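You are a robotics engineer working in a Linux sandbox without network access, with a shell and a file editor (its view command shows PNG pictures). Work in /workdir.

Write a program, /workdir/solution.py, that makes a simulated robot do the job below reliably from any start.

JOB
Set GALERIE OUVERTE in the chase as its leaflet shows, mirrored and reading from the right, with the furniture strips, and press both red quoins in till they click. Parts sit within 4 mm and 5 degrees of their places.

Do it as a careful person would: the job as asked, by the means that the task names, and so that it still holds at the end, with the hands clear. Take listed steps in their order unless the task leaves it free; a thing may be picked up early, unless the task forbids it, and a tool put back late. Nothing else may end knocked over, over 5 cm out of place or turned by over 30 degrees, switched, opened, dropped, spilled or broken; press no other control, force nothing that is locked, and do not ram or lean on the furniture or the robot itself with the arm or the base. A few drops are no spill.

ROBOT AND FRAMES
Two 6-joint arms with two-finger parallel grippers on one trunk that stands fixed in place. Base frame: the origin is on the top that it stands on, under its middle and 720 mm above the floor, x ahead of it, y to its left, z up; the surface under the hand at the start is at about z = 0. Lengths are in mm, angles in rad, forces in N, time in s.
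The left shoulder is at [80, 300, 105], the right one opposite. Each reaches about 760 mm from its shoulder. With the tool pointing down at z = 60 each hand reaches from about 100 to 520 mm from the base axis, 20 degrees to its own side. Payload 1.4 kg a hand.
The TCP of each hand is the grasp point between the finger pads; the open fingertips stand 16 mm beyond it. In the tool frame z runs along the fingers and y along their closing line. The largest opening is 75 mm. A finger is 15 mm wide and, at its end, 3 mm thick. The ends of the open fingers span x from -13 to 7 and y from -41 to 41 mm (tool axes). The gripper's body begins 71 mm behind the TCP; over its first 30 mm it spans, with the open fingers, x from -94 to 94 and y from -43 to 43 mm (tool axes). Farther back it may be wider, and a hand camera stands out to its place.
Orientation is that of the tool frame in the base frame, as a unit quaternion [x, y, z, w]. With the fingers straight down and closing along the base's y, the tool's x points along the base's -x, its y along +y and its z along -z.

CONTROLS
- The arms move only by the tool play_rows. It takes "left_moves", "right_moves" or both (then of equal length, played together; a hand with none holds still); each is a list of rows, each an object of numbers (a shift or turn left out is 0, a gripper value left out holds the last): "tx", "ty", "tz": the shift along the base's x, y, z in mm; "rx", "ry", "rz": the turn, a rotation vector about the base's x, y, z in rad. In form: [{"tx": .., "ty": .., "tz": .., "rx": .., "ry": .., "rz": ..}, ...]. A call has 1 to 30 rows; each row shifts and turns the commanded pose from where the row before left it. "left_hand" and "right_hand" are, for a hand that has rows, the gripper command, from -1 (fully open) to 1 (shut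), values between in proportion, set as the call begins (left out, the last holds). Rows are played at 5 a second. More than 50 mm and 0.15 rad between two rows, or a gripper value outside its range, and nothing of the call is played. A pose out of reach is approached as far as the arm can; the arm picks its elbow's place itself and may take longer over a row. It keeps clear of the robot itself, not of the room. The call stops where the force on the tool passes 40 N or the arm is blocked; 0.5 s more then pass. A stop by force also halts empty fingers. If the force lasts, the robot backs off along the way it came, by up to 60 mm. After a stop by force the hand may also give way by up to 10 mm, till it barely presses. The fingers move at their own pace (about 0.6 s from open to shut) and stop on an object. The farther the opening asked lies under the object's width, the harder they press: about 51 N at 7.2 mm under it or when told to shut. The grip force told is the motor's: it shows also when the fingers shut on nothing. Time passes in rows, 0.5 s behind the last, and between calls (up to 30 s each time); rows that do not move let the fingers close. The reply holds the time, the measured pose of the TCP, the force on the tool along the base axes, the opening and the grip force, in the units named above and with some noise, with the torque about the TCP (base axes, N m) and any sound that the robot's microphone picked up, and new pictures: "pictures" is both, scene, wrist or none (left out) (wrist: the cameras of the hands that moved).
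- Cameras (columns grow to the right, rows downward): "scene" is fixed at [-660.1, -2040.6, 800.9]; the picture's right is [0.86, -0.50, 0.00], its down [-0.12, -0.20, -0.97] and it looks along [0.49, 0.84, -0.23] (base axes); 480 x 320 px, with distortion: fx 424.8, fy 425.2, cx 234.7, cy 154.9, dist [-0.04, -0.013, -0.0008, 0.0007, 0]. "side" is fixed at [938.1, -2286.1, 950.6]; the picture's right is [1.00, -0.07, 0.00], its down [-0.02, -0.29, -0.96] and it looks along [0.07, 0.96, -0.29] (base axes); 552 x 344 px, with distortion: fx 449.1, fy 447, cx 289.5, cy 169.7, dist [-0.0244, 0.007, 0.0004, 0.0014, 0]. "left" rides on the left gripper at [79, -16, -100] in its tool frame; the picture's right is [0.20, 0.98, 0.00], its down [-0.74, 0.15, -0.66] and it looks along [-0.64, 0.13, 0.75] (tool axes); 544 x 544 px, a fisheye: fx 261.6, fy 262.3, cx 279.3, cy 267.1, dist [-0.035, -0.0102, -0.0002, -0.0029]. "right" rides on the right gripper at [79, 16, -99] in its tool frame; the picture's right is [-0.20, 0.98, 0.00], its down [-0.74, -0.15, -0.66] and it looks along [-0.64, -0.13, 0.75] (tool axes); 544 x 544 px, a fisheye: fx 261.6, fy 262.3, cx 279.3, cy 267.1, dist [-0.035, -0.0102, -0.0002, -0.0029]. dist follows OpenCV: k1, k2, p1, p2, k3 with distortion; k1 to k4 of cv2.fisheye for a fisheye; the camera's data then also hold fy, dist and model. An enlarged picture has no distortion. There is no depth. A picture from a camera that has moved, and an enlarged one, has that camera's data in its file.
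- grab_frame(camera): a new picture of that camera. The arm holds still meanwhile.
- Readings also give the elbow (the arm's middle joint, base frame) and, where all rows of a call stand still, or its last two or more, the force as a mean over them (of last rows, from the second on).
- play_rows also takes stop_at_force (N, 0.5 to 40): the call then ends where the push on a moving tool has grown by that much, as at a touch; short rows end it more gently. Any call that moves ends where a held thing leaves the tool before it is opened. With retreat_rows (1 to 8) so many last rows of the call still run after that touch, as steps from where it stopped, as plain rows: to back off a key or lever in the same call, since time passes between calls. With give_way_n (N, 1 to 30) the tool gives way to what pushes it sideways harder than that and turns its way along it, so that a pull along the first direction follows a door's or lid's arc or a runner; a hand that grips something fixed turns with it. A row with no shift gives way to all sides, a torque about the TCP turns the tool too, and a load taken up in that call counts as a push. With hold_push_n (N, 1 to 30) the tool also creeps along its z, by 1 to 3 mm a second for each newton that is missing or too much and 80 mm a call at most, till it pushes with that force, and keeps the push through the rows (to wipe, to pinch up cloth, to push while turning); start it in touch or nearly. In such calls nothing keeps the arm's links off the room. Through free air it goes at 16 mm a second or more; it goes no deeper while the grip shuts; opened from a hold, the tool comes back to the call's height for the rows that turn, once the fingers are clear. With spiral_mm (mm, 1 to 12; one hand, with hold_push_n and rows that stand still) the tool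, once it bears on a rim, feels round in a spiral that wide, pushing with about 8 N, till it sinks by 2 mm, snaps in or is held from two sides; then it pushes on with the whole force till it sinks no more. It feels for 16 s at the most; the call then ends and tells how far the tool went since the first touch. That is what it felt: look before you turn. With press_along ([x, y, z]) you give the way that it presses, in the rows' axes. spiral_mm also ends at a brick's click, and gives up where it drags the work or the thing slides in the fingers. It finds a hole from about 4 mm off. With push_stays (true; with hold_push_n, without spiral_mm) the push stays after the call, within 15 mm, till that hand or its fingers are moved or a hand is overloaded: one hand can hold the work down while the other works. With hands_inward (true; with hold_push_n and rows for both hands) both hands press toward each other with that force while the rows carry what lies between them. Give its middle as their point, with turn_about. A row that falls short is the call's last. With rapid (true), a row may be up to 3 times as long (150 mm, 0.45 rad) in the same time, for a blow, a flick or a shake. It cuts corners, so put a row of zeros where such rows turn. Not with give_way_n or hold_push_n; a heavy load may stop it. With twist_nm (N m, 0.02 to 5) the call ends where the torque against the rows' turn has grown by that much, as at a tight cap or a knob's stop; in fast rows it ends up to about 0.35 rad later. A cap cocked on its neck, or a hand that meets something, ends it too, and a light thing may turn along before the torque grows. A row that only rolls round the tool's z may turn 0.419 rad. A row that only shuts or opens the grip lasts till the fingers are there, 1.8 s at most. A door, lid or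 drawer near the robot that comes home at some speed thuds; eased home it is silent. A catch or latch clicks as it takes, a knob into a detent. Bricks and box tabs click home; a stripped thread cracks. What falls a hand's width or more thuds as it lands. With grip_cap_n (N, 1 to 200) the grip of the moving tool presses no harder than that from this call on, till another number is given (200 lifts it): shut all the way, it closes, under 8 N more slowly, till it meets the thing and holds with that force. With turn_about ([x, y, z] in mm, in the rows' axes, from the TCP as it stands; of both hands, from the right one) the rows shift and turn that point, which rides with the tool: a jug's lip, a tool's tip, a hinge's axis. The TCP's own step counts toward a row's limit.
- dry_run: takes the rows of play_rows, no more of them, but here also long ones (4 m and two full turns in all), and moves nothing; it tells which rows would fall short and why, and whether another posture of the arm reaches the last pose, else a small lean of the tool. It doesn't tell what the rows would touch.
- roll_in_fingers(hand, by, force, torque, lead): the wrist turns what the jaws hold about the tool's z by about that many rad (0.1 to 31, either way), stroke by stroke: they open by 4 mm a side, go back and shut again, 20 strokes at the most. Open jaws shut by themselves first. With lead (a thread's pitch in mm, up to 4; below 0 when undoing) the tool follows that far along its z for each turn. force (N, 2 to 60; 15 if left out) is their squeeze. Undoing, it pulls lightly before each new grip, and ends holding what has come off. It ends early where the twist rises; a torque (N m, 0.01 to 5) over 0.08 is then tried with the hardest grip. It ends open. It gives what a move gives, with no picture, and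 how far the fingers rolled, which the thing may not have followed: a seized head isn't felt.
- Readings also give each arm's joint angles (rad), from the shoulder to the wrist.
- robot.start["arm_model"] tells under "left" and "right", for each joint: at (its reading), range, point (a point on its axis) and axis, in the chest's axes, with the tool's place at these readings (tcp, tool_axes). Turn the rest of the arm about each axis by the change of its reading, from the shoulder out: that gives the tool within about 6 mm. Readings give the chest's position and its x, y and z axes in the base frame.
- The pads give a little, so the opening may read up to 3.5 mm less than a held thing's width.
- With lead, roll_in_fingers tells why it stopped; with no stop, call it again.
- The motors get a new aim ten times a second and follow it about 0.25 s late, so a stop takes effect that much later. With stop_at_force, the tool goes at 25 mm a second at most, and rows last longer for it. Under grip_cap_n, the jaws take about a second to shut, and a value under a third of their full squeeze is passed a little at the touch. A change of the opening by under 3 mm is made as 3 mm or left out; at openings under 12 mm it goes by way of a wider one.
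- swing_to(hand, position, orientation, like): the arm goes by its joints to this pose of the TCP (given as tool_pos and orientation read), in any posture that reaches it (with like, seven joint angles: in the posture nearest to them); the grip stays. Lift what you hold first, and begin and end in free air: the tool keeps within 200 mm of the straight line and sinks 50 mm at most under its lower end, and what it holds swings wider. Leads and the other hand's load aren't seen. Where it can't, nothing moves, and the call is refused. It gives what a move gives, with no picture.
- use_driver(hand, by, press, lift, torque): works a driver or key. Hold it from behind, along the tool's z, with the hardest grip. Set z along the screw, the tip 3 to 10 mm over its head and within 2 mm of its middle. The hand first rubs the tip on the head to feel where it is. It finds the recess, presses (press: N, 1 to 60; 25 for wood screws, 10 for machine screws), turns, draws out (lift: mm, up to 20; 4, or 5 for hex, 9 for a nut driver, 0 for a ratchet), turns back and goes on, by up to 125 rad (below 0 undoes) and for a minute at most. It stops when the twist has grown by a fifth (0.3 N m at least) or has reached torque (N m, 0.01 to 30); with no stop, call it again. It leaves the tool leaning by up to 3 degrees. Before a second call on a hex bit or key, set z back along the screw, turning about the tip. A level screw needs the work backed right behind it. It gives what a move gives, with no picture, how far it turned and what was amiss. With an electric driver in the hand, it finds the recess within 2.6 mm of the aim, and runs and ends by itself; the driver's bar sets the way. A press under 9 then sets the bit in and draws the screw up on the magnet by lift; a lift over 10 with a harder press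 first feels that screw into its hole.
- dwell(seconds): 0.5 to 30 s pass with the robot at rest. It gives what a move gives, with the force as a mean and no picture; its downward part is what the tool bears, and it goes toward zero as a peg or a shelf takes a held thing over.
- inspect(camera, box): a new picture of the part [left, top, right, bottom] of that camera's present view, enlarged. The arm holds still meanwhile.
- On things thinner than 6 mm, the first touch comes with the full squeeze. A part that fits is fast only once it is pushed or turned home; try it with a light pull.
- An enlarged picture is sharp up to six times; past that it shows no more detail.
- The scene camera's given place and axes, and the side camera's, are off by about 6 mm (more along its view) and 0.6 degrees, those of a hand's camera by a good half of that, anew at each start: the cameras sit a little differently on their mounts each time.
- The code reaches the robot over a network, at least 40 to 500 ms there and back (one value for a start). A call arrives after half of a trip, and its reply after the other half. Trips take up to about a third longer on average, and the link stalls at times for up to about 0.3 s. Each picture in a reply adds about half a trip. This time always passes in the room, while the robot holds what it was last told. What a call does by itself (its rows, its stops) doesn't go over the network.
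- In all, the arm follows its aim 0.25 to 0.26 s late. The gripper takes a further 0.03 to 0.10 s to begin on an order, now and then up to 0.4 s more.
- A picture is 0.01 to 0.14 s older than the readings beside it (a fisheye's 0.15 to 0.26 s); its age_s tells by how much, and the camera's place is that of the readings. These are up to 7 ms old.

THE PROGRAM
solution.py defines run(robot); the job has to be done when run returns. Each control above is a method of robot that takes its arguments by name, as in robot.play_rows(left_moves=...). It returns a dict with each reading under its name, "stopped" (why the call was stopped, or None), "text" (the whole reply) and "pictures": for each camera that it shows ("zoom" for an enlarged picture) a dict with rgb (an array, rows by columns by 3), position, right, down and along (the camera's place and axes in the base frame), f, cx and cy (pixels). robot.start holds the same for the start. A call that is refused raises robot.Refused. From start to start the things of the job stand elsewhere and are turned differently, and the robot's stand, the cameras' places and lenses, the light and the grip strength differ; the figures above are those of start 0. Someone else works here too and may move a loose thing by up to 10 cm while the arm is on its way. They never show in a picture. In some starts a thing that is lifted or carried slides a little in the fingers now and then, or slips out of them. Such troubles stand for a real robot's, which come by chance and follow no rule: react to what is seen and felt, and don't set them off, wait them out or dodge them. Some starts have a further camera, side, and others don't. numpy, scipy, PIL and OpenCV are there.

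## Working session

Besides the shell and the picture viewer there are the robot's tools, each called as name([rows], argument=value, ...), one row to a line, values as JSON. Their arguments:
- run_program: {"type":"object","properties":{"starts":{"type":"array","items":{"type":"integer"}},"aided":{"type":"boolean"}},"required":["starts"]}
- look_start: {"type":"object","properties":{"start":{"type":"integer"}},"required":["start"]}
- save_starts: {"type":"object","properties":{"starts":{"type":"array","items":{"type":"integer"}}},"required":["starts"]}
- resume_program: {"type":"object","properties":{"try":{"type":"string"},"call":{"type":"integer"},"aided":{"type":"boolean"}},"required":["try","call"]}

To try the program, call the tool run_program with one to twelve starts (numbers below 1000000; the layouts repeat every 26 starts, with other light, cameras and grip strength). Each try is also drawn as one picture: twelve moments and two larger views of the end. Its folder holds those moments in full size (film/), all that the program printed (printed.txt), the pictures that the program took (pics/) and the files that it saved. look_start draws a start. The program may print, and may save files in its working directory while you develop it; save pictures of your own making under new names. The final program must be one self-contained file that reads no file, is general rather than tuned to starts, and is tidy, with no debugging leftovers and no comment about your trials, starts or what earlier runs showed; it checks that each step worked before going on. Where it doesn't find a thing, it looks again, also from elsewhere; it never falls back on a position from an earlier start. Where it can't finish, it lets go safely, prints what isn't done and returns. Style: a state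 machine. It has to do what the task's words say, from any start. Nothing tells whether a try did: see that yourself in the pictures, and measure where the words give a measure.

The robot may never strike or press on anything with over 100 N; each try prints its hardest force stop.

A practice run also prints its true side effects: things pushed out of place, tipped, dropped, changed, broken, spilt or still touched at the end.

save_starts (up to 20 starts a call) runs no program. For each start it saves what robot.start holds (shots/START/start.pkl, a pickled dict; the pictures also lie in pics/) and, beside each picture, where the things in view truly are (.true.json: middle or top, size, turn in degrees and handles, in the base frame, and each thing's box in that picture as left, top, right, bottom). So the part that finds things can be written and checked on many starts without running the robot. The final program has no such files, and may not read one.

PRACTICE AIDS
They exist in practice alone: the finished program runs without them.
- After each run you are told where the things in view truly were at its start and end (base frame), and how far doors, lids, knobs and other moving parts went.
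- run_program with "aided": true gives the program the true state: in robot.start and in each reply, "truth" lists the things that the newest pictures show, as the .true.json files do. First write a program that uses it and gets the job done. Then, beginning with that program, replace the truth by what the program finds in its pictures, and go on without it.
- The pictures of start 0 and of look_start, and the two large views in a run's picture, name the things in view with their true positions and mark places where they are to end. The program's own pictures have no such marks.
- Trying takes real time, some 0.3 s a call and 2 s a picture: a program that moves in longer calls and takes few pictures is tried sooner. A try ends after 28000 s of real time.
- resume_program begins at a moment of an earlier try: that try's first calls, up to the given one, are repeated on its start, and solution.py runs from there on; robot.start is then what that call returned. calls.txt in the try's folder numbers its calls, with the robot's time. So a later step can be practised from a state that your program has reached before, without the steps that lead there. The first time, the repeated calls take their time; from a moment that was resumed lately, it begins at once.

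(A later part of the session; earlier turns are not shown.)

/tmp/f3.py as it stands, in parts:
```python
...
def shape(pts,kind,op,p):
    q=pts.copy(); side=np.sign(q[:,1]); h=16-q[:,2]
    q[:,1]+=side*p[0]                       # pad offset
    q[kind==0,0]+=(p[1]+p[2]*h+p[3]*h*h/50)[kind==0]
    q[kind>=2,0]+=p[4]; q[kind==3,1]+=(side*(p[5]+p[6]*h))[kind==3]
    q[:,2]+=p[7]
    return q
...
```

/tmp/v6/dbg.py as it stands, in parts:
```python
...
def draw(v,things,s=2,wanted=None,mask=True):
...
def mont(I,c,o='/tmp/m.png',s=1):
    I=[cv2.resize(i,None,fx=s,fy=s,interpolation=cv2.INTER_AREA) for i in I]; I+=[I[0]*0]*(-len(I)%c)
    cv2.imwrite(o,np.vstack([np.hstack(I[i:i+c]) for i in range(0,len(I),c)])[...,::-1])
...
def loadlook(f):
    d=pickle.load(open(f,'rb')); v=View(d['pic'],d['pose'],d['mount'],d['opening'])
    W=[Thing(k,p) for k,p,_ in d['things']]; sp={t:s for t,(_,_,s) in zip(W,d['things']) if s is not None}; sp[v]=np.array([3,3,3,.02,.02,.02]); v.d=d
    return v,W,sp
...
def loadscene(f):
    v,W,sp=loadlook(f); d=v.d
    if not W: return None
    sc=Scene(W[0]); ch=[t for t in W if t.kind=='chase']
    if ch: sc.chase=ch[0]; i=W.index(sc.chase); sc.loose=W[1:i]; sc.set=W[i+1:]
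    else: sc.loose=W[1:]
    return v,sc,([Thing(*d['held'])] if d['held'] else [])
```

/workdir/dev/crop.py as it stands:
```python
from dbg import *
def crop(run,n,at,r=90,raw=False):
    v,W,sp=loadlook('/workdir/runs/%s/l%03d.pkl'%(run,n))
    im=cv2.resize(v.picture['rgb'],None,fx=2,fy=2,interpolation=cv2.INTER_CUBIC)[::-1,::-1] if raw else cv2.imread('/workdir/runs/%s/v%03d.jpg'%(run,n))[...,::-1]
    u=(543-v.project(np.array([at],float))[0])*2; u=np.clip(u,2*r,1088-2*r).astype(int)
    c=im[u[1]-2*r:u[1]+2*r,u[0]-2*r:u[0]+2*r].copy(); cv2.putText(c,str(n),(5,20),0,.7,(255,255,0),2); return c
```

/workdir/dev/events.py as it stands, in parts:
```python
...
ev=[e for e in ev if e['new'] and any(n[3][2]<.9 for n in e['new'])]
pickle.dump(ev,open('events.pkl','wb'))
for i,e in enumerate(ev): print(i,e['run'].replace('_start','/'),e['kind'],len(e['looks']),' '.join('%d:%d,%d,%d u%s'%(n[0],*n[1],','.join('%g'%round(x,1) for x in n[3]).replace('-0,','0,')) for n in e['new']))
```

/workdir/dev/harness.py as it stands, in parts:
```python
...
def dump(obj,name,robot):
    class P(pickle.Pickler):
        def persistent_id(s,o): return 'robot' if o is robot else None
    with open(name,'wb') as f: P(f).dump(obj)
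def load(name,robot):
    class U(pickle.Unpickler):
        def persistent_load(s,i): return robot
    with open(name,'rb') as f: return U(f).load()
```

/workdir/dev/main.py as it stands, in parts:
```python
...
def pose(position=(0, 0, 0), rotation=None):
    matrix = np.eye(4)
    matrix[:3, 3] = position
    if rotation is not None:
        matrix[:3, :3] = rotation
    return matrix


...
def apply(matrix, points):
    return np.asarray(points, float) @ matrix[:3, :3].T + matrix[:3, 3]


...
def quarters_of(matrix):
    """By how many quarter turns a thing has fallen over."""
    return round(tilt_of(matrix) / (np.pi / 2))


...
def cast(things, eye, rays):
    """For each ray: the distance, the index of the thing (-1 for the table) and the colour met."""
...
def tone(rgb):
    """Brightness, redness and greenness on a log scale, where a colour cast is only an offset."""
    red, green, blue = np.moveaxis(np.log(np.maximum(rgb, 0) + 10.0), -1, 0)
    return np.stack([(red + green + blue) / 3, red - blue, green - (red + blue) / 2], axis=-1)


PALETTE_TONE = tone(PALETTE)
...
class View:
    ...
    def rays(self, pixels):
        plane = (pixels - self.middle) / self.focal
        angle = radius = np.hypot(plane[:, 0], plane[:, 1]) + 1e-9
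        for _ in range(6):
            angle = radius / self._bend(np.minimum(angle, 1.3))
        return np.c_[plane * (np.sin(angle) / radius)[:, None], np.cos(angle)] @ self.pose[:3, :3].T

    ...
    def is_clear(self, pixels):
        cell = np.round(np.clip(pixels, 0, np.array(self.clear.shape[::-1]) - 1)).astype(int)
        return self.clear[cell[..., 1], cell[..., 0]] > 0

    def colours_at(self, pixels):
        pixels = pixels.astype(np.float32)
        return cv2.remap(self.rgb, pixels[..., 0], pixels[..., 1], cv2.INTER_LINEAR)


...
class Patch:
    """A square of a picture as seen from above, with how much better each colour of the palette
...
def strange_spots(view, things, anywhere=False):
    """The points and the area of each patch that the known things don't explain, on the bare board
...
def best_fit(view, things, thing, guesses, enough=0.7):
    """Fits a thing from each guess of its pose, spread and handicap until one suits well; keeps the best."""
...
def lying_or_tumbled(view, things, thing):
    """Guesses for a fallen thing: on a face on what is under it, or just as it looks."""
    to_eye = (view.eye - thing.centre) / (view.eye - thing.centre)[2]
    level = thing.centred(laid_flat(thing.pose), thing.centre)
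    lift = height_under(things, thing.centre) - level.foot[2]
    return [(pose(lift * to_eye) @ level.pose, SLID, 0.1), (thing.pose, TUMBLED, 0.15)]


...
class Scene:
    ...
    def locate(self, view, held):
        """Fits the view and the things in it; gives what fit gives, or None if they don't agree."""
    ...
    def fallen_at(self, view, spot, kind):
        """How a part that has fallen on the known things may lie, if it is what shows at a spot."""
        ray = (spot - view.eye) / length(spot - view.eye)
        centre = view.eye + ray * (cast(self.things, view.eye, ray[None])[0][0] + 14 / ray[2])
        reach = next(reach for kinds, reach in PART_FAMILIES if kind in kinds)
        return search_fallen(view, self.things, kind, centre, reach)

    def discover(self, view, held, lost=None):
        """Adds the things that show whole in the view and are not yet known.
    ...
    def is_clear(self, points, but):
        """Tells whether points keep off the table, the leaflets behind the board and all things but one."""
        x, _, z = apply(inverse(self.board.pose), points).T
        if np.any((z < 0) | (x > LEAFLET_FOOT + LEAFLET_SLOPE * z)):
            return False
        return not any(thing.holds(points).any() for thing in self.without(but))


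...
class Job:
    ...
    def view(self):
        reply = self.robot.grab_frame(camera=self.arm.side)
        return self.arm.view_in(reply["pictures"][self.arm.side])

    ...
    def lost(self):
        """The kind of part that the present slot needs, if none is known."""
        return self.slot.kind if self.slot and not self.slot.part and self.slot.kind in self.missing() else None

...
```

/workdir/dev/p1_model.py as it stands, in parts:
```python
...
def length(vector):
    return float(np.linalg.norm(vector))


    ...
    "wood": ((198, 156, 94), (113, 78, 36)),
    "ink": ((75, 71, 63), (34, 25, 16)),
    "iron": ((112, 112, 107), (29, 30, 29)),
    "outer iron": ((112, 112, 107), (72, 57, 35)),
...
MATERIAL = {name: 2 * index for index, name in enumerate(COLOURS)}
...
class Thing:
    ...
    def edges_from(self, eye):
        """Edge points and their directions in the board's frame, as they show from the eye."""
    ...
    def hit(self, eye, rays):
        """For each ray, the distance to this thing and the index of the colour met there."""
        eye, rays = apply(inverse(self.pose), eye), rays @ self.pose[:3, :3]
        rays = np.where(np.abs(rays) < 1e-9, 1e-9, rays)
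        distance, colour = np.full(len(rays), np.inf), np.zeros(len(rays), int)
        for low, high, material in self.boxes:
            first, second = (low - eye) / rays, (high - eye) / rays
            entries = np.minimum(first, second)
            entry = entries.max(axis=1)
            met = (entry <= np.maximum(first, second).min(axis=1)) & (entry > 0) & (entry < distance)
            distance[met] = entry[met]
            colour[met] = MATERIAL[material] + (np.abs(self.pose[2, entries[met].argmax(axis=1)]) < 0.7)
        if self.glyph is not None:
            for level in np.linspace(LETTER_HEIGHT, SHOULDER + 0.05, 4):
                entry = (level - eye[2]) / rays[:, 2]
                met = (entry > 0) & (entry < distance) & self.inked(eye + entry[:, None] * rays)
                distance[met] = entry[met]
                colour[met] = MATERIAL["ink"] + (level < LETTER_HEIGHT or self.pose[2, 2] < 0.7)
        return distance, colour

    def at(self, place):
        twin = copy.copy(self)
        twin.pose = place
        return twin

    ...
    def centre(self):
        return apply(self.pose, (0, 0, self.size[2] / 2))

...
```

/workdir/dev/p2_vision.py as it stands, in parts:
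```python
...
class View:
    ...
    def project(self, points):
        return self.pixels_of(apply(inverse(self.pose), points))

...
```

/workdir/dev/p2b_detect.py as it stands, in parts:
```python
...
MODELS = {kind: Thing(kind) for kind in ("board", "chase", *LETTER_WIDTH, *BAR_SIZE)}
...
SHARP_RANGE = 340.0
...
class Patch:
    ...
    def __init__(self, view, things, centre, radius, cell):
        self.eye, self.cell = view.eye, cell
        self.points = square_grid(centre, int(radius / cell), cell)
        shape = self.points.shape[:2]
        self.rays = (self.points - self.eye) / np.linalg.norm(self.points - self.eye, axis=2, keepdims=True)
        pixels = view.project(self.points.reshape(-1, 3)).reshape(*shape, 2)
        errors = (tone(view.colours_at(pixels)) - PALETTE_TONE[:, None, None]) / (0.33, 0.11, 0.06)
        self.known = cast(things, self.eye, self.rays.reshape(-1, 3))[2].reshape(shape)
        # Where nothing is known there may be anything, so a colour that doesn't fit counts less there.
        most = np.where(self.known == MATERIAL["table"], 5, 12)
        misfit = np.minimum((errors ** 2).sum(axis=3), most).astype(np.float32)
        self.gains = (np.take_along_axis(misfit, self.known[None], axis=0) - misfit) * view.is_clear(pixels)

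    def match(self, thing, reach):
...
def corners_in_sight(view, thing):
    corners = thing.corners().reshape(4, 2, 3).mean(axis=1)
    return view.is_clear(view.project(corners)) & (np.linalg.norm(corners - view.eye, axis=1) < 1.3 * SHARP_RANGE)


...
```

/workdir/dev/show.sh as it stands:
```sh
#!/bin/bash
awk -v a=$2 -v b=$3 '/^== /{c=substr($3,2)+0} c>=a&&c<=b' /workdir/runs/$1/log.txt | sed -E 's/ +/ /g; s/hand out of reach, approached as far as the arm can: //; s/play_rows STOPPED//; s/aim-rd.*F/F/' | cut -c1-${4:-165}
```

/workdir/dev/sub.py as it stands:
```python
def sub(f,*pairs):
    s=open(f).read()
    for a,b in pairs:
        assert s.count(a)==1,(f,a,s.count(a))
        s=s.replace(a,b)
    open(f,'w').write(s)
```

View /tmp/m.png

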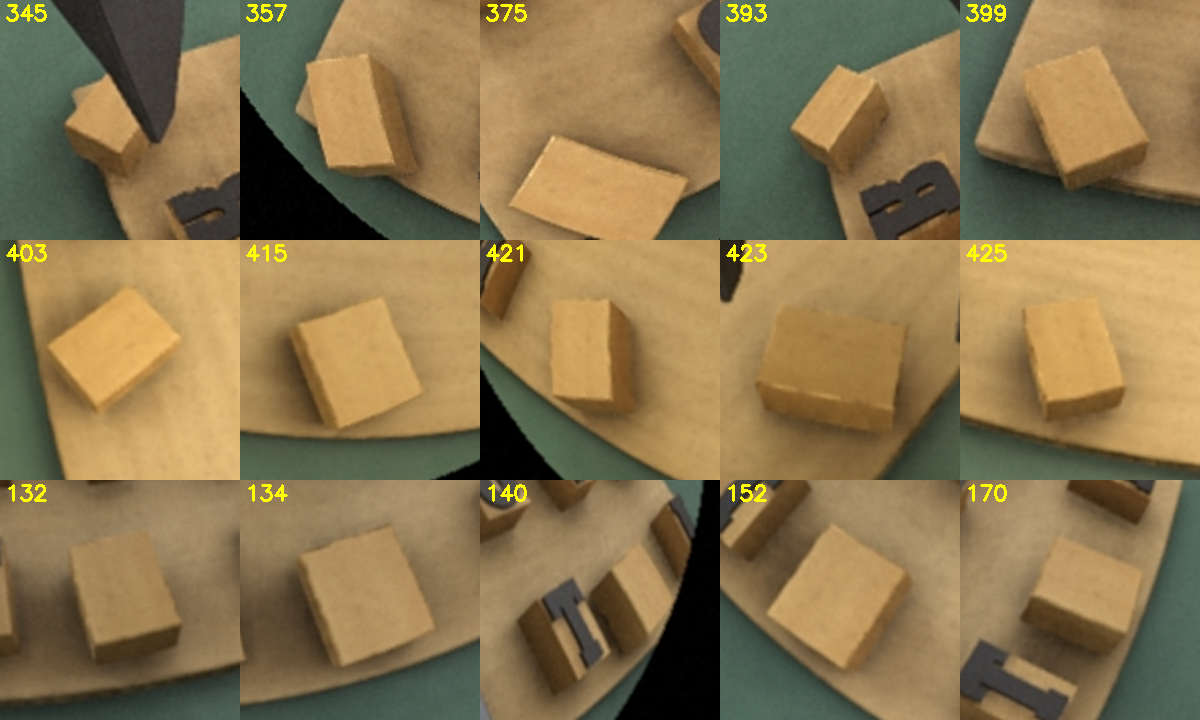

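```bash
cd /workdir/dev; ./show.sh 035_start13 418 2000 150 | grep -v "travel\|creep\|look c" | head -90
```

```text
== CHOOSE c421 t717 
 route left V [228. 140.] toolyaw -62 open 64 lean 0.00 tilt 1.5>1.6 ('aside', array([260., 75.]), -45) 0.1s
== PICK c421 t717 ('V', 11)
 unsure V [55.02 0. 0. ] [0. 0. 0. 0. 0. 0.]
 GONE V [228. 140. 24.] [55.02 0. 0. ]
PICK: the V is not where it was
== RECOVER c423 t730 ('V', 11)
== CHOOSE c425 t734 
== SURVEY c425 t734 ('V', 11)
 NEW V [223. 150. 24.] -118 up [0. 1. 0.]
== CHOOSE c443 t797 
 route left V [228. 140.] toolyaw -61 open 56 lean 0.00 tilt 1.5>1.6 ('aside', array([260., 75.]), -45) 0.1s
== PICK c443 t797 ('V', 11)
 unsure V [53.7 0. 0. ] [0. 0. 0. 0. 0. 0.]
== PUT_ASIDE c448 t816 ('V', 11)
 carry c451(3) l err [-1.4 -1.2 3.3 -0.1 -0.1 -0.1] F [0.5 0.5 0.5] w 41.4
 held V [41.5 0. 0. ] [0. 0. 0. 0. 0. 0.]
PUT_ASIDE: the place on the board won't do
== RECOVER c452 t823 ('V', 11)
== PUT_ASIDE c452 t823 ('V', 11)
 carry c454(2) l err [-1.3 0.5 1. 0.2 0.5 -0.1] F [ 0.6 -2. 0.8] w 41.4
 held V [41.5 0. 0. ] [0. 0. 0. 0. 0. 0.]
PUT_ASIDE: the place on the board won't do
== RECOVER c455 t828 ('V', 11)
== PUT_ASIDE c455 t828 ('V', 11)
 carry c458(3) l err [-0. 0.3 3.1 0.1 -0.6 0.4] F [0.3 0.8 1.4] w 41.4
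 held V [41.5 0. 0. ] [0. 0. 0. 0. 0. 0.]
PUT_ASIDE: the place on the board won't do
== RECOVER c459 t837 ('V', 11)
== PUT_ASIDE c459 t837 ('V', 11)
 carry c461(2) l err [-1.2 -0.4 0.6 0.2 0.1 0.3] F [ 1.5 -1.1 2.1] w 41.4
 held V [46.5 0.02 0.01] [0. 0. 0. 0. 0. 0.]
PUT_ASIDE: the place on the board won't do
== RECOVER c462 t844 ('V', 11)
== PUT_ASIDE c462 t844 ('V', 11)
 carry c465(3) l err [-0.2 -0.7 3. -0.4 0.1 -0.3] F [-0.2 0.1 0.2] w 41.4
 held V [42.92 0.26 0.17] [0. 0. 0. 0. 0. 0.]
PUT_ASIDE: the place on the board won't do
== RECOVER c466 t851 ('V', 11)
== PUT_ASIDE c466 t851 ('V', 11)
 carry c468(2) l err [-0.6 -0.2 2.9 -0.3 0.1 -0.4] F [-1.4 -0.5 0.3] w 41.4
 held V [41.5 0. 0. ] [0. 0. 0. 0. 0. 0.]
PUT_ASIDE: the place on the board won't do
== RECOVER c469 t859 ('V', 11)
== PUT_ASIDE c469 t859 ('V', 11)
 carry c471(2) l err [ 0.3 -1.2 3.5 -0. -0.2 -0.1] F [-0.8 -0.6 0.2] w 41.4
 held V [41.5 0. 0. ] [0. 0. 0. 0. 0. 0.]
PUT_ASIDE: the place on the board won't do
== RECOVER c472 t864 ('V', 11)
== PUT_ASIDE c472 t864 ('V', 11)
 carry c474(2) l err [-1. -1.2 1.7 0.1 0. -0.4] F [7.8 1. 1.9] w 41.4
 held V [46.5 0.02 0.01] [0. 0. 0. 0. 0. 0.]
PUT_ASIDE: the place on the board won't do
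== RECOVER c475 t869 ('V', 11)
== PUT_ASIDE c475 t869 ('V', 11)
 carry c478(3) l err [ 0.5 0.9 2.2 0.2 -0.1 0.3] F [ 0.6 -0.5 0.7] w 41.4
 held V [41.5 0. 0. ] [0. 0. 0. 0. 0. 0.]
PUT_ASIDE: the place on the board won't do
== RECOVER c479 t877 ('V', 11)
== PUT_ASIDE c479 t877 ('V', 11)
 carry c482(3) l err [-0.2 1.1 2.5 0.1 -0. 0.3] F [-0.1 0.2 1. ] w 41.4
 held V [44.79 0. 0. ] [0. 0. 0. 0. 0. 0.]
PUT_ASIDE: the place on the board won't do
== RECOVER c483 t885 ('V', 11)
== PUT_ASIDE c483 t885 ('V', 11)
 carry c486(3) l err [-1.6 0.3 0.5 -0.1 0.4 -0.3] F [ 1.2 -1.2 0.5] w 41.4
 held V [45.51 0.02 0.01] [0. 0. 0. 0. 0. 0.]
PUT_ASIDE: the place on the board won't do
== RECOVER c487 t892 ('V', 11)
== PUT_ASIDE c487 t892 ('V', 11)
 carry c490(3) l err [-0.8 0.3 1.9 -0.2 -0.1 -0.2] F [-4.7 6. -1.8] w 41.4
 held V [50.65 0. 0. ] [0. 0. 0. 0. 0. 0.]
PUT_ASIDE: the place on the board won't do
== RECOVER c491 t898 ('V', 11)
== PUT_ASIDE c491 t898 ('V', 11)
 carry c494(3) l err [-0.2 -1.5 1.7 0.1 0.1 -0.4] F [ 1.9 -0.5 2.1] w 41.4
 held V [47.5 0. 0. ] [0. 0. 0. 0. 0. 0.]
PUT_ASIDE: the place on the board won't do
== RECOVER c495 t907 ('V', 11)
== PUT_ASIDE c495 t907 ('V', 11)
 carry c498(3) l err [-0.9 0.7 -0.9 0.2 0.3 0.3] F [ 1.6 -2.4 0.4] w 41.4
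 held V [42.5 0. 0. ] [0. 0. 0. 0. 0. 0.]
PUT_ASIDE: the place on the board won't do
== RECOVER c499 t917 ('V', 11)
== PUT_ASIDE c499 t917 ('V', 11)
 carry c502(3) l err [-0.1 -1.2 -1. -0. 0.2 -0.4] F [ 2.3 0.4 -0.4] w 41.4
 held V [43.3 0.25 0.16] [0. 0. 0. 0. 0. 0.]
PUT_ASIDE: the place on the board won't do
== RECOVER c503 t924 ('V', 11)
== PUT_ASIDE c503 t924 ('V', 11)
```

```bash
cd /workdir/dev; cp -r p1_model.py p2_vision.py p2b_detect.py p3_arm.py p4_job.py /tmp/; mkdir -p v10; cp p1_model.py p2_vision.py p2b_detect.py p3_arm.py p4_job.py v10/
cat > lab.py <<'EOF'
"""labels: for each event the pose that the job last held for the part"""
from crop import *
import os
ev=pickle.load(open('events.pkl','rb'))
out=[];I=[]
for i,e in enumerate(ev):
    c=np.array(e['new'][-1][1]); P=None
    for n in e['looks']:
        if n<=e['new'][-1][0]: continue
        v,W,sp=loadlook('/workdir/runs/%s/l%03d.pkl'%(e['run'],n))
        t=[t for t in W if t.kind==e['kind'] and length(t.centre-c)<8]
        if t: P=t[0].pose; break
    if P is None: print(i,'none'); continue
    part=MODELS[e['kind']].at(P)
    looks=[]
    for n in e['looks']:
        v,W,sp=loadlook('/workdir/runs/%s/l%03d.pkl'%(e['run'],n))
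        if corners_in_sight(v,part).all() and length(part.centre-v.eye)<SHARP_RANGE: looks.append(n)
    out.append(dict(i=i,run=e['run'],kind=e['kind'],pose=P,looks=looks))
    n=e['new'][-1][0]
    v,W,sp=loadlook('/workdir/runs/%s/l%03d.pkl'%(e['run'],n))
    im=cv2.resize(v.picture['rgb'],None,fx=2,fy=2,interpolation=cv2.INTER_CUBIC).copy()
    for u in v.project(part.edges_from(v.eye)[0]):
        cc=np.round((u+.5)*2-.5).astype(int)
        if 0<=cc.min() and cc.max()<1088: im[cc[1],cc[0]]=(0,255,255)
    u=np.clip(v.project(part.centre[None])[0]*2,80,1008).astype(int)
    im=im[u[1]-80:u[1]+80,u[0]-80:u[0]+80][::-1,::-1].copy(); cv2.putText(im,'%d %s %d'%(i,e['kind'][:5],len(looks)),(3,14),0,.5,(255,255,0),1); I.append(im)
pickle.dump(out,open('labels.pkl','wb')); mont(I,8)
EOF
python3 lab.py
```

```text
(no output)
```

View /tmp/m.png

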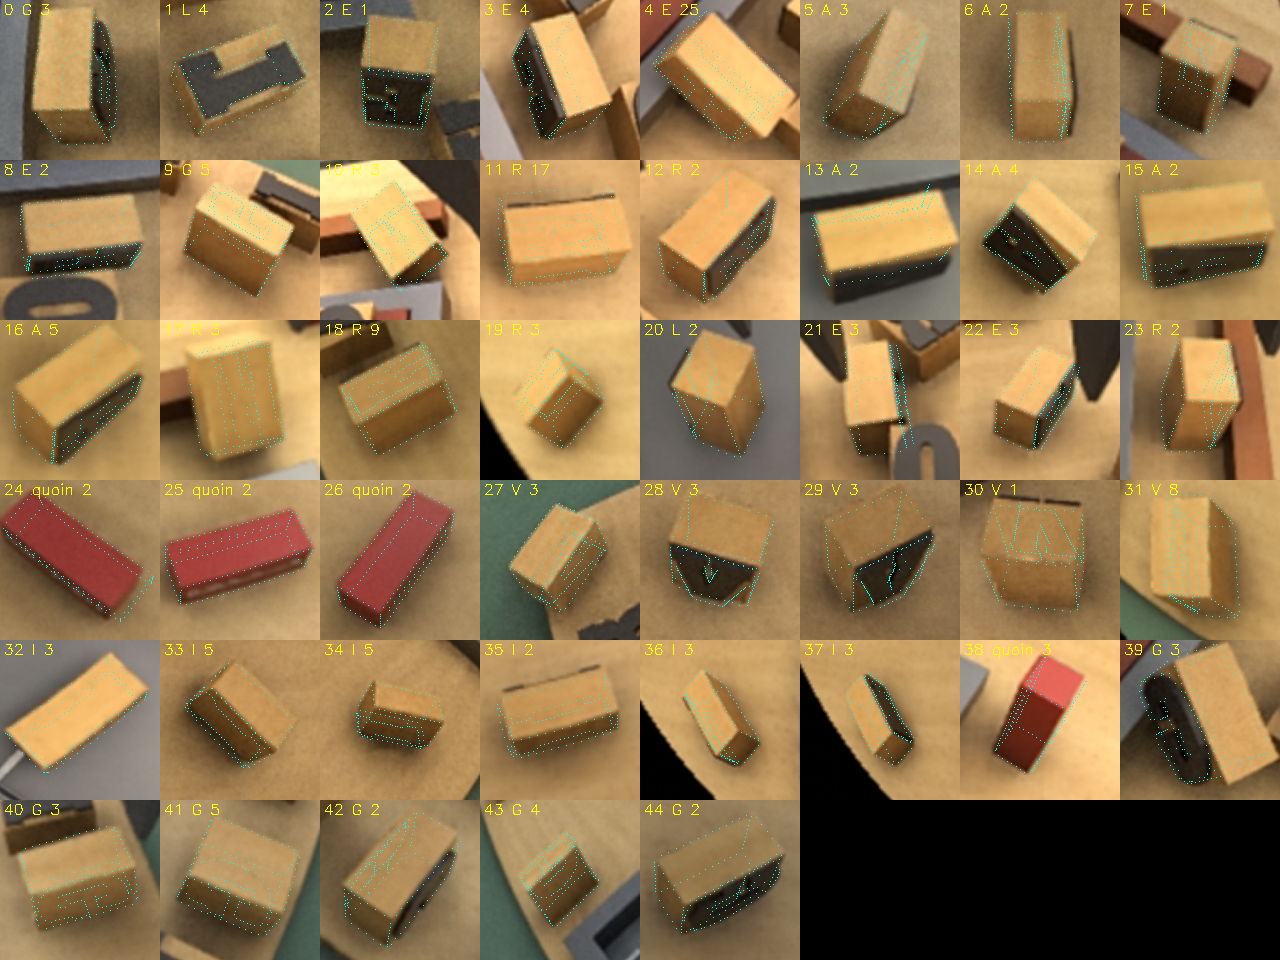

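```bash
cd /workdir/dev; cat > t_lost.py <<'EOF'
"""finding a lost part in each labelled look"""
from crop import *
import time,multiprocessing as mp
L=pickle.load(open('labels.pkl','rb'))
def one(a):
    e,n=a; part=MODELS[e['kind']].at(e['pose'])
    v,sc,held=loadscene('/workdir/runs/%s/l%03d.pkl'%(e['run'],n))
    sc.loose=[t for t in sc.loose if not(t.kind==part.kind and length(t.centre-part.centre)<25)]
    if not sc.locate(v,[]): return e['i'],n,'-',0,None
    old=list(sc.loose); t0=time.process_time(); sc.discover(v,[],e['kind']); dt=time.process_time()-t0
    new=[t for t in sc.loose if t not in old]
    near=[t for t in new if length(t.centre-part.centre)<25]
    far=[t for t in new if t not in near and quarters_of(t.pose)]
    r='.'
    if near:
        t=near[0]
        good=t.kind==part.kind and t.pose[:3,2]@part.pose[:3,2]>.9 and length(t.centre-part.centre)<6 and max(abs(t.pose[:3,0]@part.pose[:3,0]),0)>.9
        r='Y' if good else 'x'
    return e['i'],n,r+'F'*len(far),dt,near[0].pose if near else None
if __name__=='__main__':
    sel=[int(a) for a in sys.argv[1:]]
    jobs=[(e,n) for e in L for n in e['looks'][-8:] if not sel or e['i'] in sel]
    R=mp.Pool(2).map(one,jobs,1); pickle.dump(R,open('/tmp/lost.pkl','wb'))
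    print(' '.join('%d:%s'%(e['i'],''.join(r[2] for r in R if r[0]==e['i'])) for e in L if not sel or e['i'] in sel))
    s=''.join(r[2] for r in R); print({k:s.count(k) for k in 'Yx.F-'},'time %.1f max %.1f'%(np.mean([r[3] for r in R]),max(r[3] for r in R)))
EOF
export OMP_NUM_THREADS=1 OPENBLAS_NUM_THREADS=1; time python3 t_lost.py
```

```text
Still running in the background as job /tmp/bash_jobs.1000/92ec83095f27 (pid 11560).
```

```bash
cat /tmp/bash_jobs.1000/92ec83095f27/stdout /tmp/bash_jobs.1000/92ec83095f27/stderr; cp /tmp/lost.pkl /tmp/lost_v10.pkl
```

```text
0:.Y. 1:YYYY 2:Y 3:..YY 4:..Y.Yxx. 5:.Y. 6:YY 7:Y 8:Y. 9:...Y. 10:.Y. 11:x.xx.Yx. 12:Y. 13:Yx 14:.YYY 15:YY 16:Y..Y. 17:... 18:......YY 19:YY. 20:Y. 21:.YY 22:.Y. 23:YY 24:Yx 25:Yx 26:Yx 27:Y.. 28:YY. 29:YY. 30:Y 31:..Yx..Yx 32:YYY 33:.F..Y. 34:...Y. 35:YY 36:.YY 37:.Y. 38:Yx. 39:Yx. 40:.Y. 41:...Y. 42:Y. 43:..YY 44:Y.
{'Y': 66, 'x': 14, '.': 70, 'F': 1, '-': 0} time 8.5 max 30.7

real	11m10.001s
user	21m50.420s
sys	0m6.103s
```

```bash
cd /workdir/dev; python3 - <<'EOF'
from crop import *
L=pickle.load(open('labels.pkl','rb'))
rows=[]
for e in L:
    if e['kind']=='quoin' or e['i'] in (1,4,5,13,17,21,31,33,34,35,39): continue
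    part=MODELS[e['kind']].at(e['pose']); P=part.pose
    ax=np.abs(P[2,:3]).argmax(); s=np.array([part.size[0],part.size[1],20.]); c=apply(P,(0,0,10))
    a,b=[k for k in range(3) if k!=ax]; top=c+np.sign(P[2,ax])*P[:3,ax]*s[ax]/2
    for n in e['looks'][-4:]:
        v,sc,held=loadscene('/workdir/runs/%s/l%03d.pkl'%(e['run'],n))
        if not sc.locate(v,[]): continue
        things=[t for t in sc.things if length(t.centre-part.centre)>25 or t.kind in('board','chase')]+[part]
        for u,w in((a,b),(b,a)):
            for sg in(-1,1):
                pts=top+sg*P[:3,u]*s[u]/2+np.linspace(-.35,.35,9)[:,None]*P[:3,w]*s[w]
                i,o=(v.project(pts+k*sg*P[:3,u]*3) for k in(-1,1))
                if not v.is_clear(np.r_[i,o]).all(): continue
                col=cast(things,v.eye,v.rays(o))[2]
                if np.all(col==MATERIAL['board']):
                    ti,to=(np.median(tone(v.colours_at(x[None])[0]),0) for x in(i,o))
                    rows.append(np.r_[ti-PALETTE_TONE[MATERIAL['board']],ti-to])
rows=np.array(rows); print(len(rows))
for q in(5,25,50,75,95): print(q,np.percentile(rows,q,axis=0).round(3))
print(PALETTE_TONE[MATERIAL['wood']]-PALETTE_TONE[MATERIAL['board']],PALETTE_TONE[MATERIAL['wood']+1]-PALETTE_TONE[MATERIAL['board']])
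EOF
```

```text
191
5 [-0.4   0.01  0.01 -0.16 -0.    0.  ]
25 [-0.1   0.1   0.02  0.03  0.08  0.02]
50 [-0.04  0.13  0.02  0.14  0.12  0.03]
75 [0.02 0.16 0.03 0.39 0.16 0.04]
95 [0.12 0.22 0.04 0.64 0.23 0.06]
[-0.07  0.11  0.01] [-0.72  0.4   0.05]
```

```bash
cd /workdir/dev; python3 - <<'EOF'
from crop import *
I=[]
for run,ns in(('035_start10',(357,375,399)),('035_start13',(403,415,423,425)),('035_start17',(132,134,152)),('026_start11',None)):
    if ns is None:
        L=pickle.load(open('labels.pkl','rb')); e=[e for e in L if e['i']==11][0]; run=e['run']; ns=e['looks'][2:4]
    for n in ns:
        v,sc,held=loadscene('/workdir/runs/%s/l%03d.pkl'%(run,n)); sc.locate(v,[])
        p=Patch(v,sc.things,(*v.eye[:2],22),220,1.5)
        px=v.project(p.points.reshape(-1,3)).reshape(*p.points.shape[:2],2)
        t=tone(v.colours_at(px))-PALETTE_TONE[MATERIAL['board']]
        r=np.clip(128+t[...,1]*600,0,255)*v.is_clear(px)
        im=np.dstack([r,r,np.where(p.known==MATERIAL['board'],r,120*v.is_clear(px))]).astype(np.uint8)
        I.append(im[::-1,::-1].copy())
mont(I,4)
EOF
```

```text
(no output)
```

View /tmp/m.png

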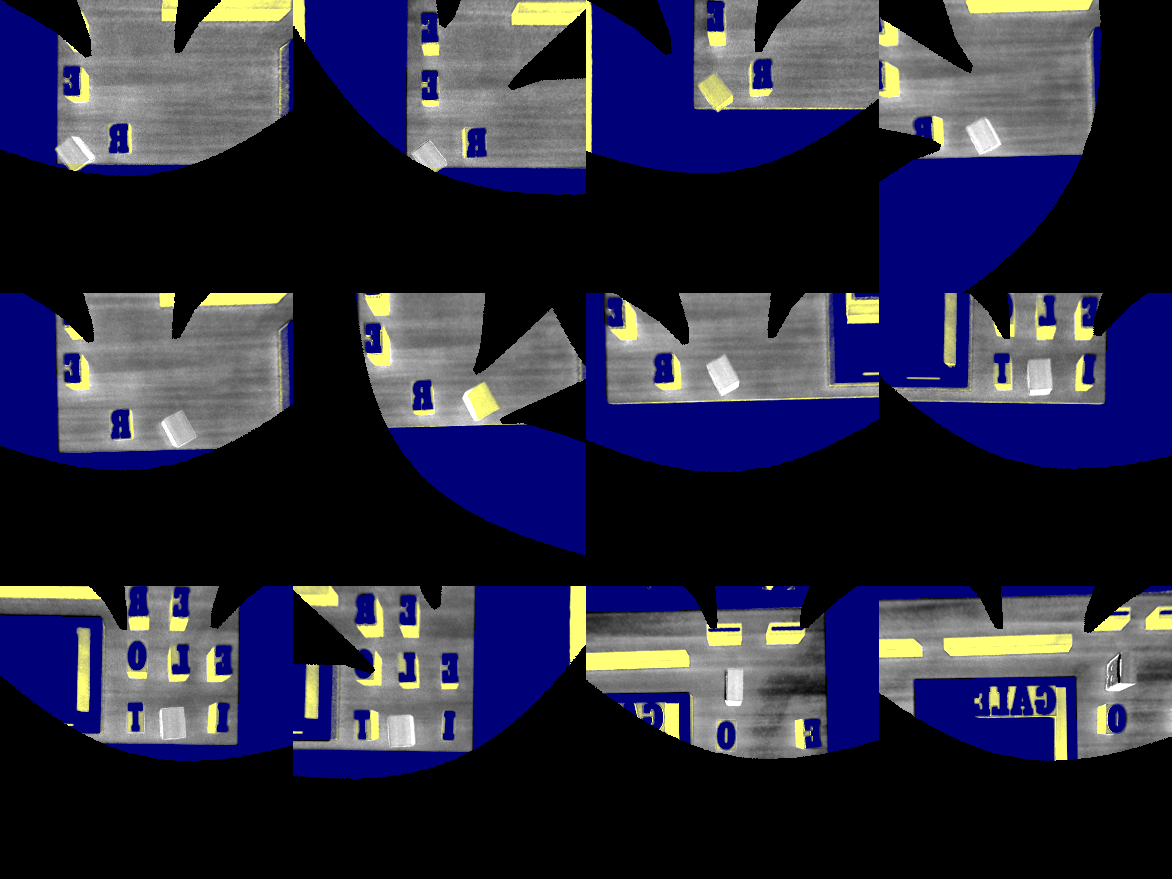

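```bash
cd /workdir/dev; python3 - <<'EOF'
from sub import sub
sub('p1_model.py',
('''    "ink": ((75, 71, 63), (34, 25, 16)),
''','''    "bare wood": ((218, 174, 102), (113, 78, 36)),
    "ink": ((75, 71, 63), (34, 25, 16)),
'''),
('''        for low, high, material in self.boxes:
            first, second''','''        for low, high, material in self.boxes:
            if material == "wood" and self.pose[2, 2] < 0.7:
                material = "bare wood"      # no relief shades the upper face of a fallen letter
            first, second'''))
sub('p2b_detect.py',
('''        self.gains = (np.take_along_axis(misfit, self.known[None], axis=0) - misfit) * view.is_clear(pixels)
''','''        self.gains = np.take_along_axis(misfit, self.known[None], axis=0) - misfit
        # Bare wood differs from the board only in being a little redder.
        redder = errors[MATERIAL["board"], :, :, 1] - 0.6
        self.gains[MATERIAL["bare wood"]] += np.clip(8 * redder, -3, 4) * (self.known == MATERIAL["board"])
        self.gains *= view.is_clear(pixels)
'''))
EOF
./build.sh; python3 -c "
from dbg import *
d=PALETTE_TONE[MATERIAL['bare wood']]-PALETTE_TONE[MATERIAL['board']]; print(d,length(d/(.3,.12,.08)))"
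export OMP_NUM_THREADS=1 OPENBLAS_NUM_THREADS=1; time python3 t_lost.py 0 3 5 9 11 17 18 27 31 33 34 35 40 41 43
```

```text
[0.02 0.13 0.03] 1.1540107497284682
0:xY. 3:..YY 5:YY. 9:...Y. 11:x.xx.xx. 17:..Y 18:YYYYYYYY 27:Y.x 31:..xxx.x. 33:.F.YY. 34:Y.YY. 35:YY 40:.x. 41:Y..Y. 43:Y.YY
{'Y': 28, 'x': 12, '.': 29, 'F': 1, '-': 0} time 7.7 max 22.5
real	4m41.627s
user	9m5.317s
sys	0m2.755s
```

```bash
cd /workdir/dev; cat > t_why.py <<'EOF'
"""why a lost part is or is not identified in a look"""
from crop import *
L={e['i']:e for e in pickle.load(open('labels.pkl','rb'))}
I=[]
for a in sys.argv[1:]:
    i,k=map(int,a.split(':')); e=L[i]; n=e['looks'][-8:][k]; part=MODELS[e['kind']].at(e['pose'])
    v,sc,held=loadscene('/workdir/runs/%s/l%03d.pkl'%(e['run'],n))
    sc.loose=[t for t in sc.loose if not(t.kind==part.kind and length(t.centre-part.centre)<25)]
    sc.locate(v,[])
    sp=[(p.mean(0),ar) for p,ar in strange_spots(v,sc.things,True)]
    near=[(s,ar) for s,ar in sp if length((s-part.centre)[:2])<40]
    print(a,e['kind'],n,'label up',part.pose[2,:3].round(1),'spots',len(sp),[((s-part.centre)[:2].round(),ar) for s,ar in near])
    best=None
    for s,ar in near[:1]:
        for g,t in sc.fallen_at(v,s,e['kind']):
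            u=t.pose[2,:3].copy(); f=best_fit(v,sc.things,t,lying_or_tumbled(v,sc.things,t))
            print('    g %.1f'%(g/t.size[0]/t.size[1]),u.round(1),'->',t.pose[2,:3].round(1),(t.centre-part.centre).round(),np.array(f),'merit %.0f'%(g*f.share))
            if best is None or g*f.share>best[0]: best=(g*f.share,t)
    t=best[1] if best else part
    im=draw(v,sc.things+[t],wanted=[t],mask=False); u=np.clip((543-v.project(part.centre[None])[0])*2,120,968).astype(int)
    im=im[u[1]-120:u[1]+120,u[0]-120:u[0]+120].copy(); cv2.putText(im,a,(3,14),0,.5,(255,255,0),1); I.append(im)
mont(I,5)
EOF
export OMP_NUM_THREADS=1; python3 t_why.py 3:0 3:1 9:0 9:1 9:4 11:0 11:1 11:7 27:1 27:2 31:0 31:1 31:5 41:1 41:4
```

```text
3:0 E 236 label up [ 0. -1.  0.] spots 2 [(array([-22.,  -5.]), 882.0)]
    g 1.3 [-0.7  0.   0.7] -> [-0.7  0.   0.7] [-33. -26.   4.] [58.92  0.33  0.32] merit 426
    g 1.0 [ 0.  -0.7  0.7] -> [ 0.  -0.7  0.7] [-39. -18.   2.] [38.87  0.16  0.12] merit 168
    g 0.7 [-0.1  0.7  0.7] -> [-0.1  0.7  0.7] [-39. -15.   2.] [43.56  0.14  0.12] merit 101
    g 0.7 [-0.7  0.   0.7] -> [-1.  0. -0.] [-44.  -7.  32.] [43.64  0.11  0.06] merit 82
    g 0.2 [-0.4 -0.1 -0.9] -> [-0.4  0.  -0.9] [-14. -13.   3.] [37.    0.24  0.15] merit 47
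    g 0.2 [ 0.4  0.1 -0.9] -> [ 0.4 -0.  -0.9] [-14. -13.   3.] [37.    0.24  0.15] merit 47
3:1 E 240 label up [ 0. -1.  0.] spots 1 [(array([ 1., -7.]), 2088.0)]
    g 6.9 [ 0.  -0.1 -1. ] -> [ 0.  -0.1 -1. ] [ 0. -1.  3.] [17.41  0.62  0.61] merit 4256
    g 6.9 [ 0.   0.1 -1. ] -> [-0.   0.1 -1. ] [ 0. -1.  3.] [17.41  0.62  0.61] merit 4256
    g 6.7 [ 0.  -0.7 -0.7] -> [-0. -1.  0.] [-1.  0.  0.] [41.74  0.51  0.5 ] merit 3401
    g 6.7 [ 0.   0.7 -0.7] -> [-0.  1.  0.] [1. 0. 0.] [38.57  0.52  0.41] merit 3509
    g 6.4 [ 0.  -0.7 -0.7] -> [ 0. -1. -0.] [-2. -4.  0.] [51.17  0.12  0.11] merit 770
    g 6.3 [ 0.   0.7 -0.7] -> [ 0.  1. -0.] [-2. -5.  0.] [49.64  0.17  0.11] merit 1050
9:0 G 101 label up [0. 1. 0.] spots 2 [(array([-14.,   6.]), 342.0)]
    g 0.2 [ 1.  -0.1  0.1] -> [ 1. -0. -0.] [-6.  1. -1.] [32.61  0.67  0.5 ] merit 188
    g -0.0 [-1.   0.1  0. ] -> [-1.  0. -0.] [-10.   1.   6.] [52.24  0.63  0.62] merit -5
    g -0.3 [0. 1. 0.] -> [-0.  1. -0.] [ 0. -1.  0.] [56.88  0.79  0.78] merit -350
    g -0.4 [ 0. -1.  0.] -> [ 0. -1. -0.] [ 0. -1.  0.] [47.77  0.82  0.78] merit -384
    g -0.1 [0.9 0.  0.4] -> [ 1.  0. -0.] [-22.  11.   6.] [45.6   0.08  0.01] merit -6
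    g -0.1 [-0.9  0.   0.4] -> [-1. -0. -0.] [-22.  11.   6.] [45.6   0.08  0.01] merit -6
9:1 G 103 label up [0. 1. 0.] spots 1 [(array([ 3., 12.]), 612.0)]
    g 1.5 [-0.9  0.   0.4] -> [-1. -0. -0.] [-9.  9.  6.] [47.67  0.08  0.08] merit 168
    g 1.6 [0.9 0.  0.4] -> [ 1. -0. -0.] [-9.  9.  6.] [57.27  0.15  0.12] merit 304
    g 1.8 [ 0.  -0.9  0.4] -> [-0. -1. -0.] [-5.  4.  0.] [50.67  0.16  0.15] merit 391
    g 1.8 [0.  0.9 0.4] -> [ 0.  1. -0.] [-5.  3.  0.] [53.48  0.16  0.13] merit 386
    g 1.5 [ 0.9 -0.  -0.3] -> [ 0.9 -0.  -0.3] [-9. 14. -1.] [8.08 0.19 0.14] merit 361
    g 1.4 [-0.9  0.  -0.3] -> [-0.9  0.  -0.3] [-9. 13. -1.] [8.77 0.13 0.12] merit 242
9:4 G 141 label up [0. 1. 0.] spots 4 [(array([-12.,  -4.]), 1251.0)]
    g 3.3 [0.7 0.7 0.1] -> [ 1. -0.  0.] [-4.  1.  5.] [23.77  0.42  0.2 ] merit 1769
    g 3.3 [-0.7 -0.7  0.1] -> [-1.  0.  0.] [-4.  1.  5.] [23.77  0.42  0.2 ] merit 1787
    g 2.9 [ 0.3 -0.9  0.4] -> [ 0.3 -0.8  0.4] [-10.  -7.  -2.] [44.06  0.16  0.06] merit 587
    g 2.9 [-0.4  0.8  0.4] -> [-0.4  0.8  0.4] [-14.  -6.  -2.] [45.41  0.1   0.03] merit 357
    g 3.2 [-0.7  0.7  0. ] -> [-1.  0.  0.] [-4.  1.  5.] [23.77  0.42  0.2 ] merit 1719
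    g 2.7 [ 0.7 -0.7  0. ] -> [ 1. -0.  0.] [-4.  3.  5.] [16.4   0.21  0.13] merit 731
11:0 R 365 label up [ 0.1 -0.1 -1. ] spots 1 [(array([ 8., -0.]), 1233.0)]
    g 5.7 [ 0. -1.  0.] -> [-0. -1. -0.] [ 5. -1.  3.] [79.69  0.75  0.69] merit 5303
    g 5.7 [0. 1. 0.] -> [ 0.  1. -0.] [ 5. -2.  3.] [73.28  0.75  0.65] merit 5276
    g 4.5 [0. 1. 0.] -> [ 0.   1.  -0.1] [ 5. -3.  4.] [58.27  0.53  0.42] merit 2956
    g 4.4 [ 0. -1.  0.] -> [-0. -1. -0.] [ 4. -3.  5.] [57.93  0.48  0.47] merit 2635
    g 5.3 [-1.  -0.1 -0.1] -> [-1.  -0.1 -0. ] [-1. -1.  2.] [57.39  0.75  0.6 ] merit 4959
    g 5.3 [ 1.   0.1 -0.1] -> [ 1.   0.1 -0. ] [-1. -1.  2.] [49.98  0.76  0.66] merit 4978
11:1 R 367 label up [ 0.1 -0.1 -1. ] spots 1 [(array([9., 6.]), 792.0)]
    g 3.5 [ 0.1 -1.   0.1] -> [ 0. -1.  0.] [ 6. -1.  3.] [20.19  0.66  0.66] merit 2857
    g 3.5 [-0.1  1.   0.1] -> [-0.  1.  0.] [ 6. -1.  3.] [20.19  0.66  0.66] merit 2878
    g 3.7 [0.7 0.7 0.1] -> [ 1. -0.  0.] [ 7. -2.  9.] [23.77  0.45  0.14] merit 2053
    g 3.7 [-0.7 -0.7  0.1] -> [-0.7 -0.7  0.1] [ 7. -0.  3.] [20.24  0.62  0.62] merit 2828
    g 3.5 [-0.7  0.7  0.1] -> [-1. -0.  0.] [-1. -2.  9.] [15.89  0.68  0.47] merit 2958
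    g 3.5 [ 0.7 -0.7  0.1] -> [1. 0. 0.] [-1. -2.  9.] [16.27  0.64  0.45] merit 2764
11:7 R 394 label up [ 0.1 -0.1 -1. ] spots 2 [(array([-7., -4.]), 819.0)]
    g 4.3 [ 0.   0.7 -0.7] -> [ 0.   0.7 -0.7] [-13. -15.   2.] [16.54  0.09  0.05] merit 492
    g 4.2 [ 0.  -0.7 -0.7] -> [-0. -1. -0.] [-12. -15.   3.] [38.17  0.    0.  ] merit 22
    g 4.1 [ 0.   0.7 -0.7] -> [-0.  1. -0.] [-12. -16.   3.] [54.13  0.02  0.02] merit 121
    g 4.0 [ 0.  -0.7 -0.7] -> [ 0. -1. -0.] [-12. -16.   3.] [55.6   0.02  0.02] merit 115
    g 4.6 [-0.2 -0.1 -1. ] -> [-0.2 -0.1 -1. ] [-13. -18.   2.] [16.93  0.16  0.13] merit 916
    g 4.6 [ 0.2  0.1 -1. ] -> [ 0.2  0.1 -1. ] [-13. -18.   2.] [16.93  0.16  0.13] merit 916
27:1 V 399 label up [-0. -0. -1.] spots 1 [(array([4., 3.]), 1539.0)]
    g 6.6 [ 0.   0.7 -0.7] -> [ 0.  1. -0.] [-1. -3.  4.] [66.48  0.22  0.21] merit 1845
    g 6.5 [ 0.   0.7 -0.7] -> [0. 1. 0.] [-4.  1.  3.] [37.98  0.26  0.13] merit 2117
    g 6.5 [ 0.  -0.7 -0.7] -> [-0.1 -0.7 -0.7] [-1. -1.  4.] [37.96  0.47  0.4 ] merit 3878
    g 6.5 [ 0.  -0.7 -0.7] -> [-0. -1. -0.] [-1. -3.  4.] [69.84  0.21  0.2 ] merit 1724
    g 6.9 [-0.3 -0.1 -0.9] -> [-0.3 -0.1 -0.9] [-2. -2.  3.] [18.9   0.82  0.77] merit 7092
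    g 6.9 [ 0.3  0.1 -0.9] -> [ 0.3  0.1 -0.9] [-2. -2.  3.] [18.9   0.82  0.77] merit 7092
27:2 V 401 label up [-0. -0. -1.] spots 5 [(array([3., 4.]), 1332.0)]
    g 6.6 [ 0.   0.7 -0.7] -> [ 0.  1. -0.] [-2.  4.  4.] [37.33  0.27  0.2 ] merit 2217
    g 6.5 [ 0.  -0.7 -0.7] -> [-0. -1. -0.] [-2.  4.  4.] [27.74  0.34  0.25] merit 2791
    g 6.7 [ 0.   0.7 -0.7] -> [-0.1  0.7 -0.7] [ 0. -1.  0.] [55.54  0.34  0.2 ] merit 2821
    g 6.6 [ 0.  -0.7 -0.7] -> [ 0. -1.  0.] [-0.  2.  4.] [48.09  0.24  0.21] merit 2009
    g 6.5 [-0.7  0.  -0.7] -> [-0.7 -0.1 -0.7] [ 0. -0.  2.] [58.08  0.27  0.22] merit 2186
    g 6.3 [ 0.7  0.  -0.7] -> [ 0.7  0.1 -0.7] [ 0. -0.  2.] [29.39  0.71  0.67] merit 5653
31:0 V 403 label up [0. 1. 0.] spots 3 [(array([1., 9.]), 1800.0)]
    g 8.8 [ 0.  -0.7 -0.7] -> [ 0.  -0.7 -0.7] [-2.  6.  2.] [17.69  0.68  0.54] merit 7471
    g 8.8 [ 0.   0.7 -0.7] -> [-0.   0.7 -0.7] [-2.  6.  2.] [17.69  0.66  0.54] merit 7314
    g 8.1 [ 0.  -0.7 -0.7] -> [-0.  -0.7 -0.7] [-0.  3.  2.] [21.19  0.58  0.48] merit 5980
    g 8.1 [ 0.   0.7 -0.7] -> [-0.  1.  0.] [-2.  4.  3.] [58.34  0.11  0.03] merit 1088
    g 7.8 [-0.7  0.  -0.7] -> [-0.7  0.1 -0.7] [-1.  4.  3.] [47.34  0.3   0.11] merit 2943
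    g 8.0 [ 0.1 -0.2 -1. ] -> [ 0.1 -0.2 -1. ] [-1.  2.  6.] [16.93  0.82  0.76] merit 8296
31:1 V 415 label up [0. 1. 0.] spots 1 [(array([-4., 17.]), 675.0)]
    g 4.9 [ 0.  -0.7 -0.7] -> [ 0. -1. -0.] [-4.  8.  3.] [42.18  0.41  0.39] merit 2512
    g 4.9 [ 0.   0.7 -0.7] -> [-0.  1. -0.] [-4.  8.  3.] [42.51  0.42  0.4 ] merit 2586
    g 4.8 [ 0.  -0.7 -0.7] -> [-0.  -0.7 -0.7] [-3.  5.  3.] [46.69  0.19  0.13] merit 1151
    g 4.8 [ 0.   0.7 -0.7] -> [ 0.1  0.7 -0.7] [-3.  4.  4.] [45.5   0.19  0.12] merit 1153
    g 4.8 [-0.1  0.2 -1. ] -> [-0.1  0.1 -1. ] [-4.  5.  5.] [13.17  0.64  0.51] merit 3890
    g 4.8 [ 0.1 -0.2 -1. ] -> [ 0.1 -0.1 -1. ] [-4.  5.  5.] [13.17  0.64  0.51] merit 3890
31:5 V 437 label up [0. 1. 0.] spots 2 [(array([-4., 18.]), 657.0)]
    g 4.8 [ 0.  -0.7 -0.7] -> [ 0. -1. -0.] [-4.  8.  3.] [43.08  0.42  0.41] merit 2576
    g 4.8 [ 0.   0.7 -0.7] -> [ 0.  1. -0.] [-4.  8.  3.] [43.01  0.42  0.41] merit 2537
    g 4.8 [ 0.   0.7 -0.7] -> [ 0.1  0.7 -0.7] [-3.  5.  4.] [45.51  0.19  0.14] merit 1154
    g 4.8 [ 0.  -0.7 -0.7] -> [-0.1 -0.7 -0.7] [-3.  5.  5.] [46.71  0.22  0.15] merit 1318
    g 4.8 [-0.1  0.2 -1. ] -> [ 0. -0. -1.] [-3.  3. -1.] [39.38  0.44  0.44] merit 2673
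    g 4.8 [ 0.1 -0.2 -1. ] -> [-0.  0. -1.] [-3.  3. -1.] [39.38  0.44  0.44] merit 2673
41:1 G 134 label up [ 0.  0. -1.] spots 2 [(array([  3., -13.]), 315.0), (array([-4., 17.]), 288.0)]
    g 4.7 [-0.1 -0.7 -0.7] -> [-0. -1.  0.] [-2.  5.  4.] [41.57  0.4   0.39] merit 2438
    g 4.7 [ 0.1  0.7 -0.7] -> [0. 1. 0.] [-2.  5.  4.] [43.1   0.39  0.3 ] merit 2406
    g 4.3 [ 0.  -0.7 -0.7] -> [-0.  -0.7 -0.7] [-2.  1.  5.] [45.86  0.34  0.3 ] merit 1901
    g 4.3 [ 0.   0.7 -0.7] -> [ 0.   0.7 -0.7] [-2.  1.  5.] [41.86  0.32  0.29] merit 1808
    g 4.3 [ 0.   0.1 -1. ] -> [ 0.   0.1 -1. ] [-1.  1.  6.] [13.17  0.8   0.78] merit 4485
    g 4.3 [-0.  -0.1 -1. ] -> [-0.  -0.1 -1. ] [-1.  1.  6.] [13.17  0.8   0.78] merit 4485
41:4 G 172 label up [ 0.  0. -1.] spots 4 [(array([-1., -1.]), 1647.0)]
    g 6.8 [-0.1  0.7 -0.7] -> [-0.  1.  0.] [ 0. -3.  4.] [17.99  0.15  0.12] merit 1330
    g 6.7 [ 0.1  0.7 -0.7] -> [0. 1. 0.] [ 1. -2.  4.] [10.07  0.48  0.46] merit 4176
    g 6.7 [-0.7  0.  -0.7] -> [-0.7  0.  -0.7] [-1. -2.  2.] [19.62  0.41  0.37] merit 3569
    g 6.7 [ 0.7 -0.  -0.7] -> [ 0.7 -0.  -0.7] [-1. -2.  2.] [19.23  0.46  0.4 ] merit 3987
    g 6.8 [ 0.1 -0.7 -0.7] -> [ 0.1 -0.7 -0.7] [-0. -1.  2.] [42.92  0.19  0.14] merit 1654
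    g 6.7 [-0.1 -0.7 -0.7] -> [-0. -1.  0.] [ 1. -2.  4.] [9.45 0.51 0.49] merit 4420
```

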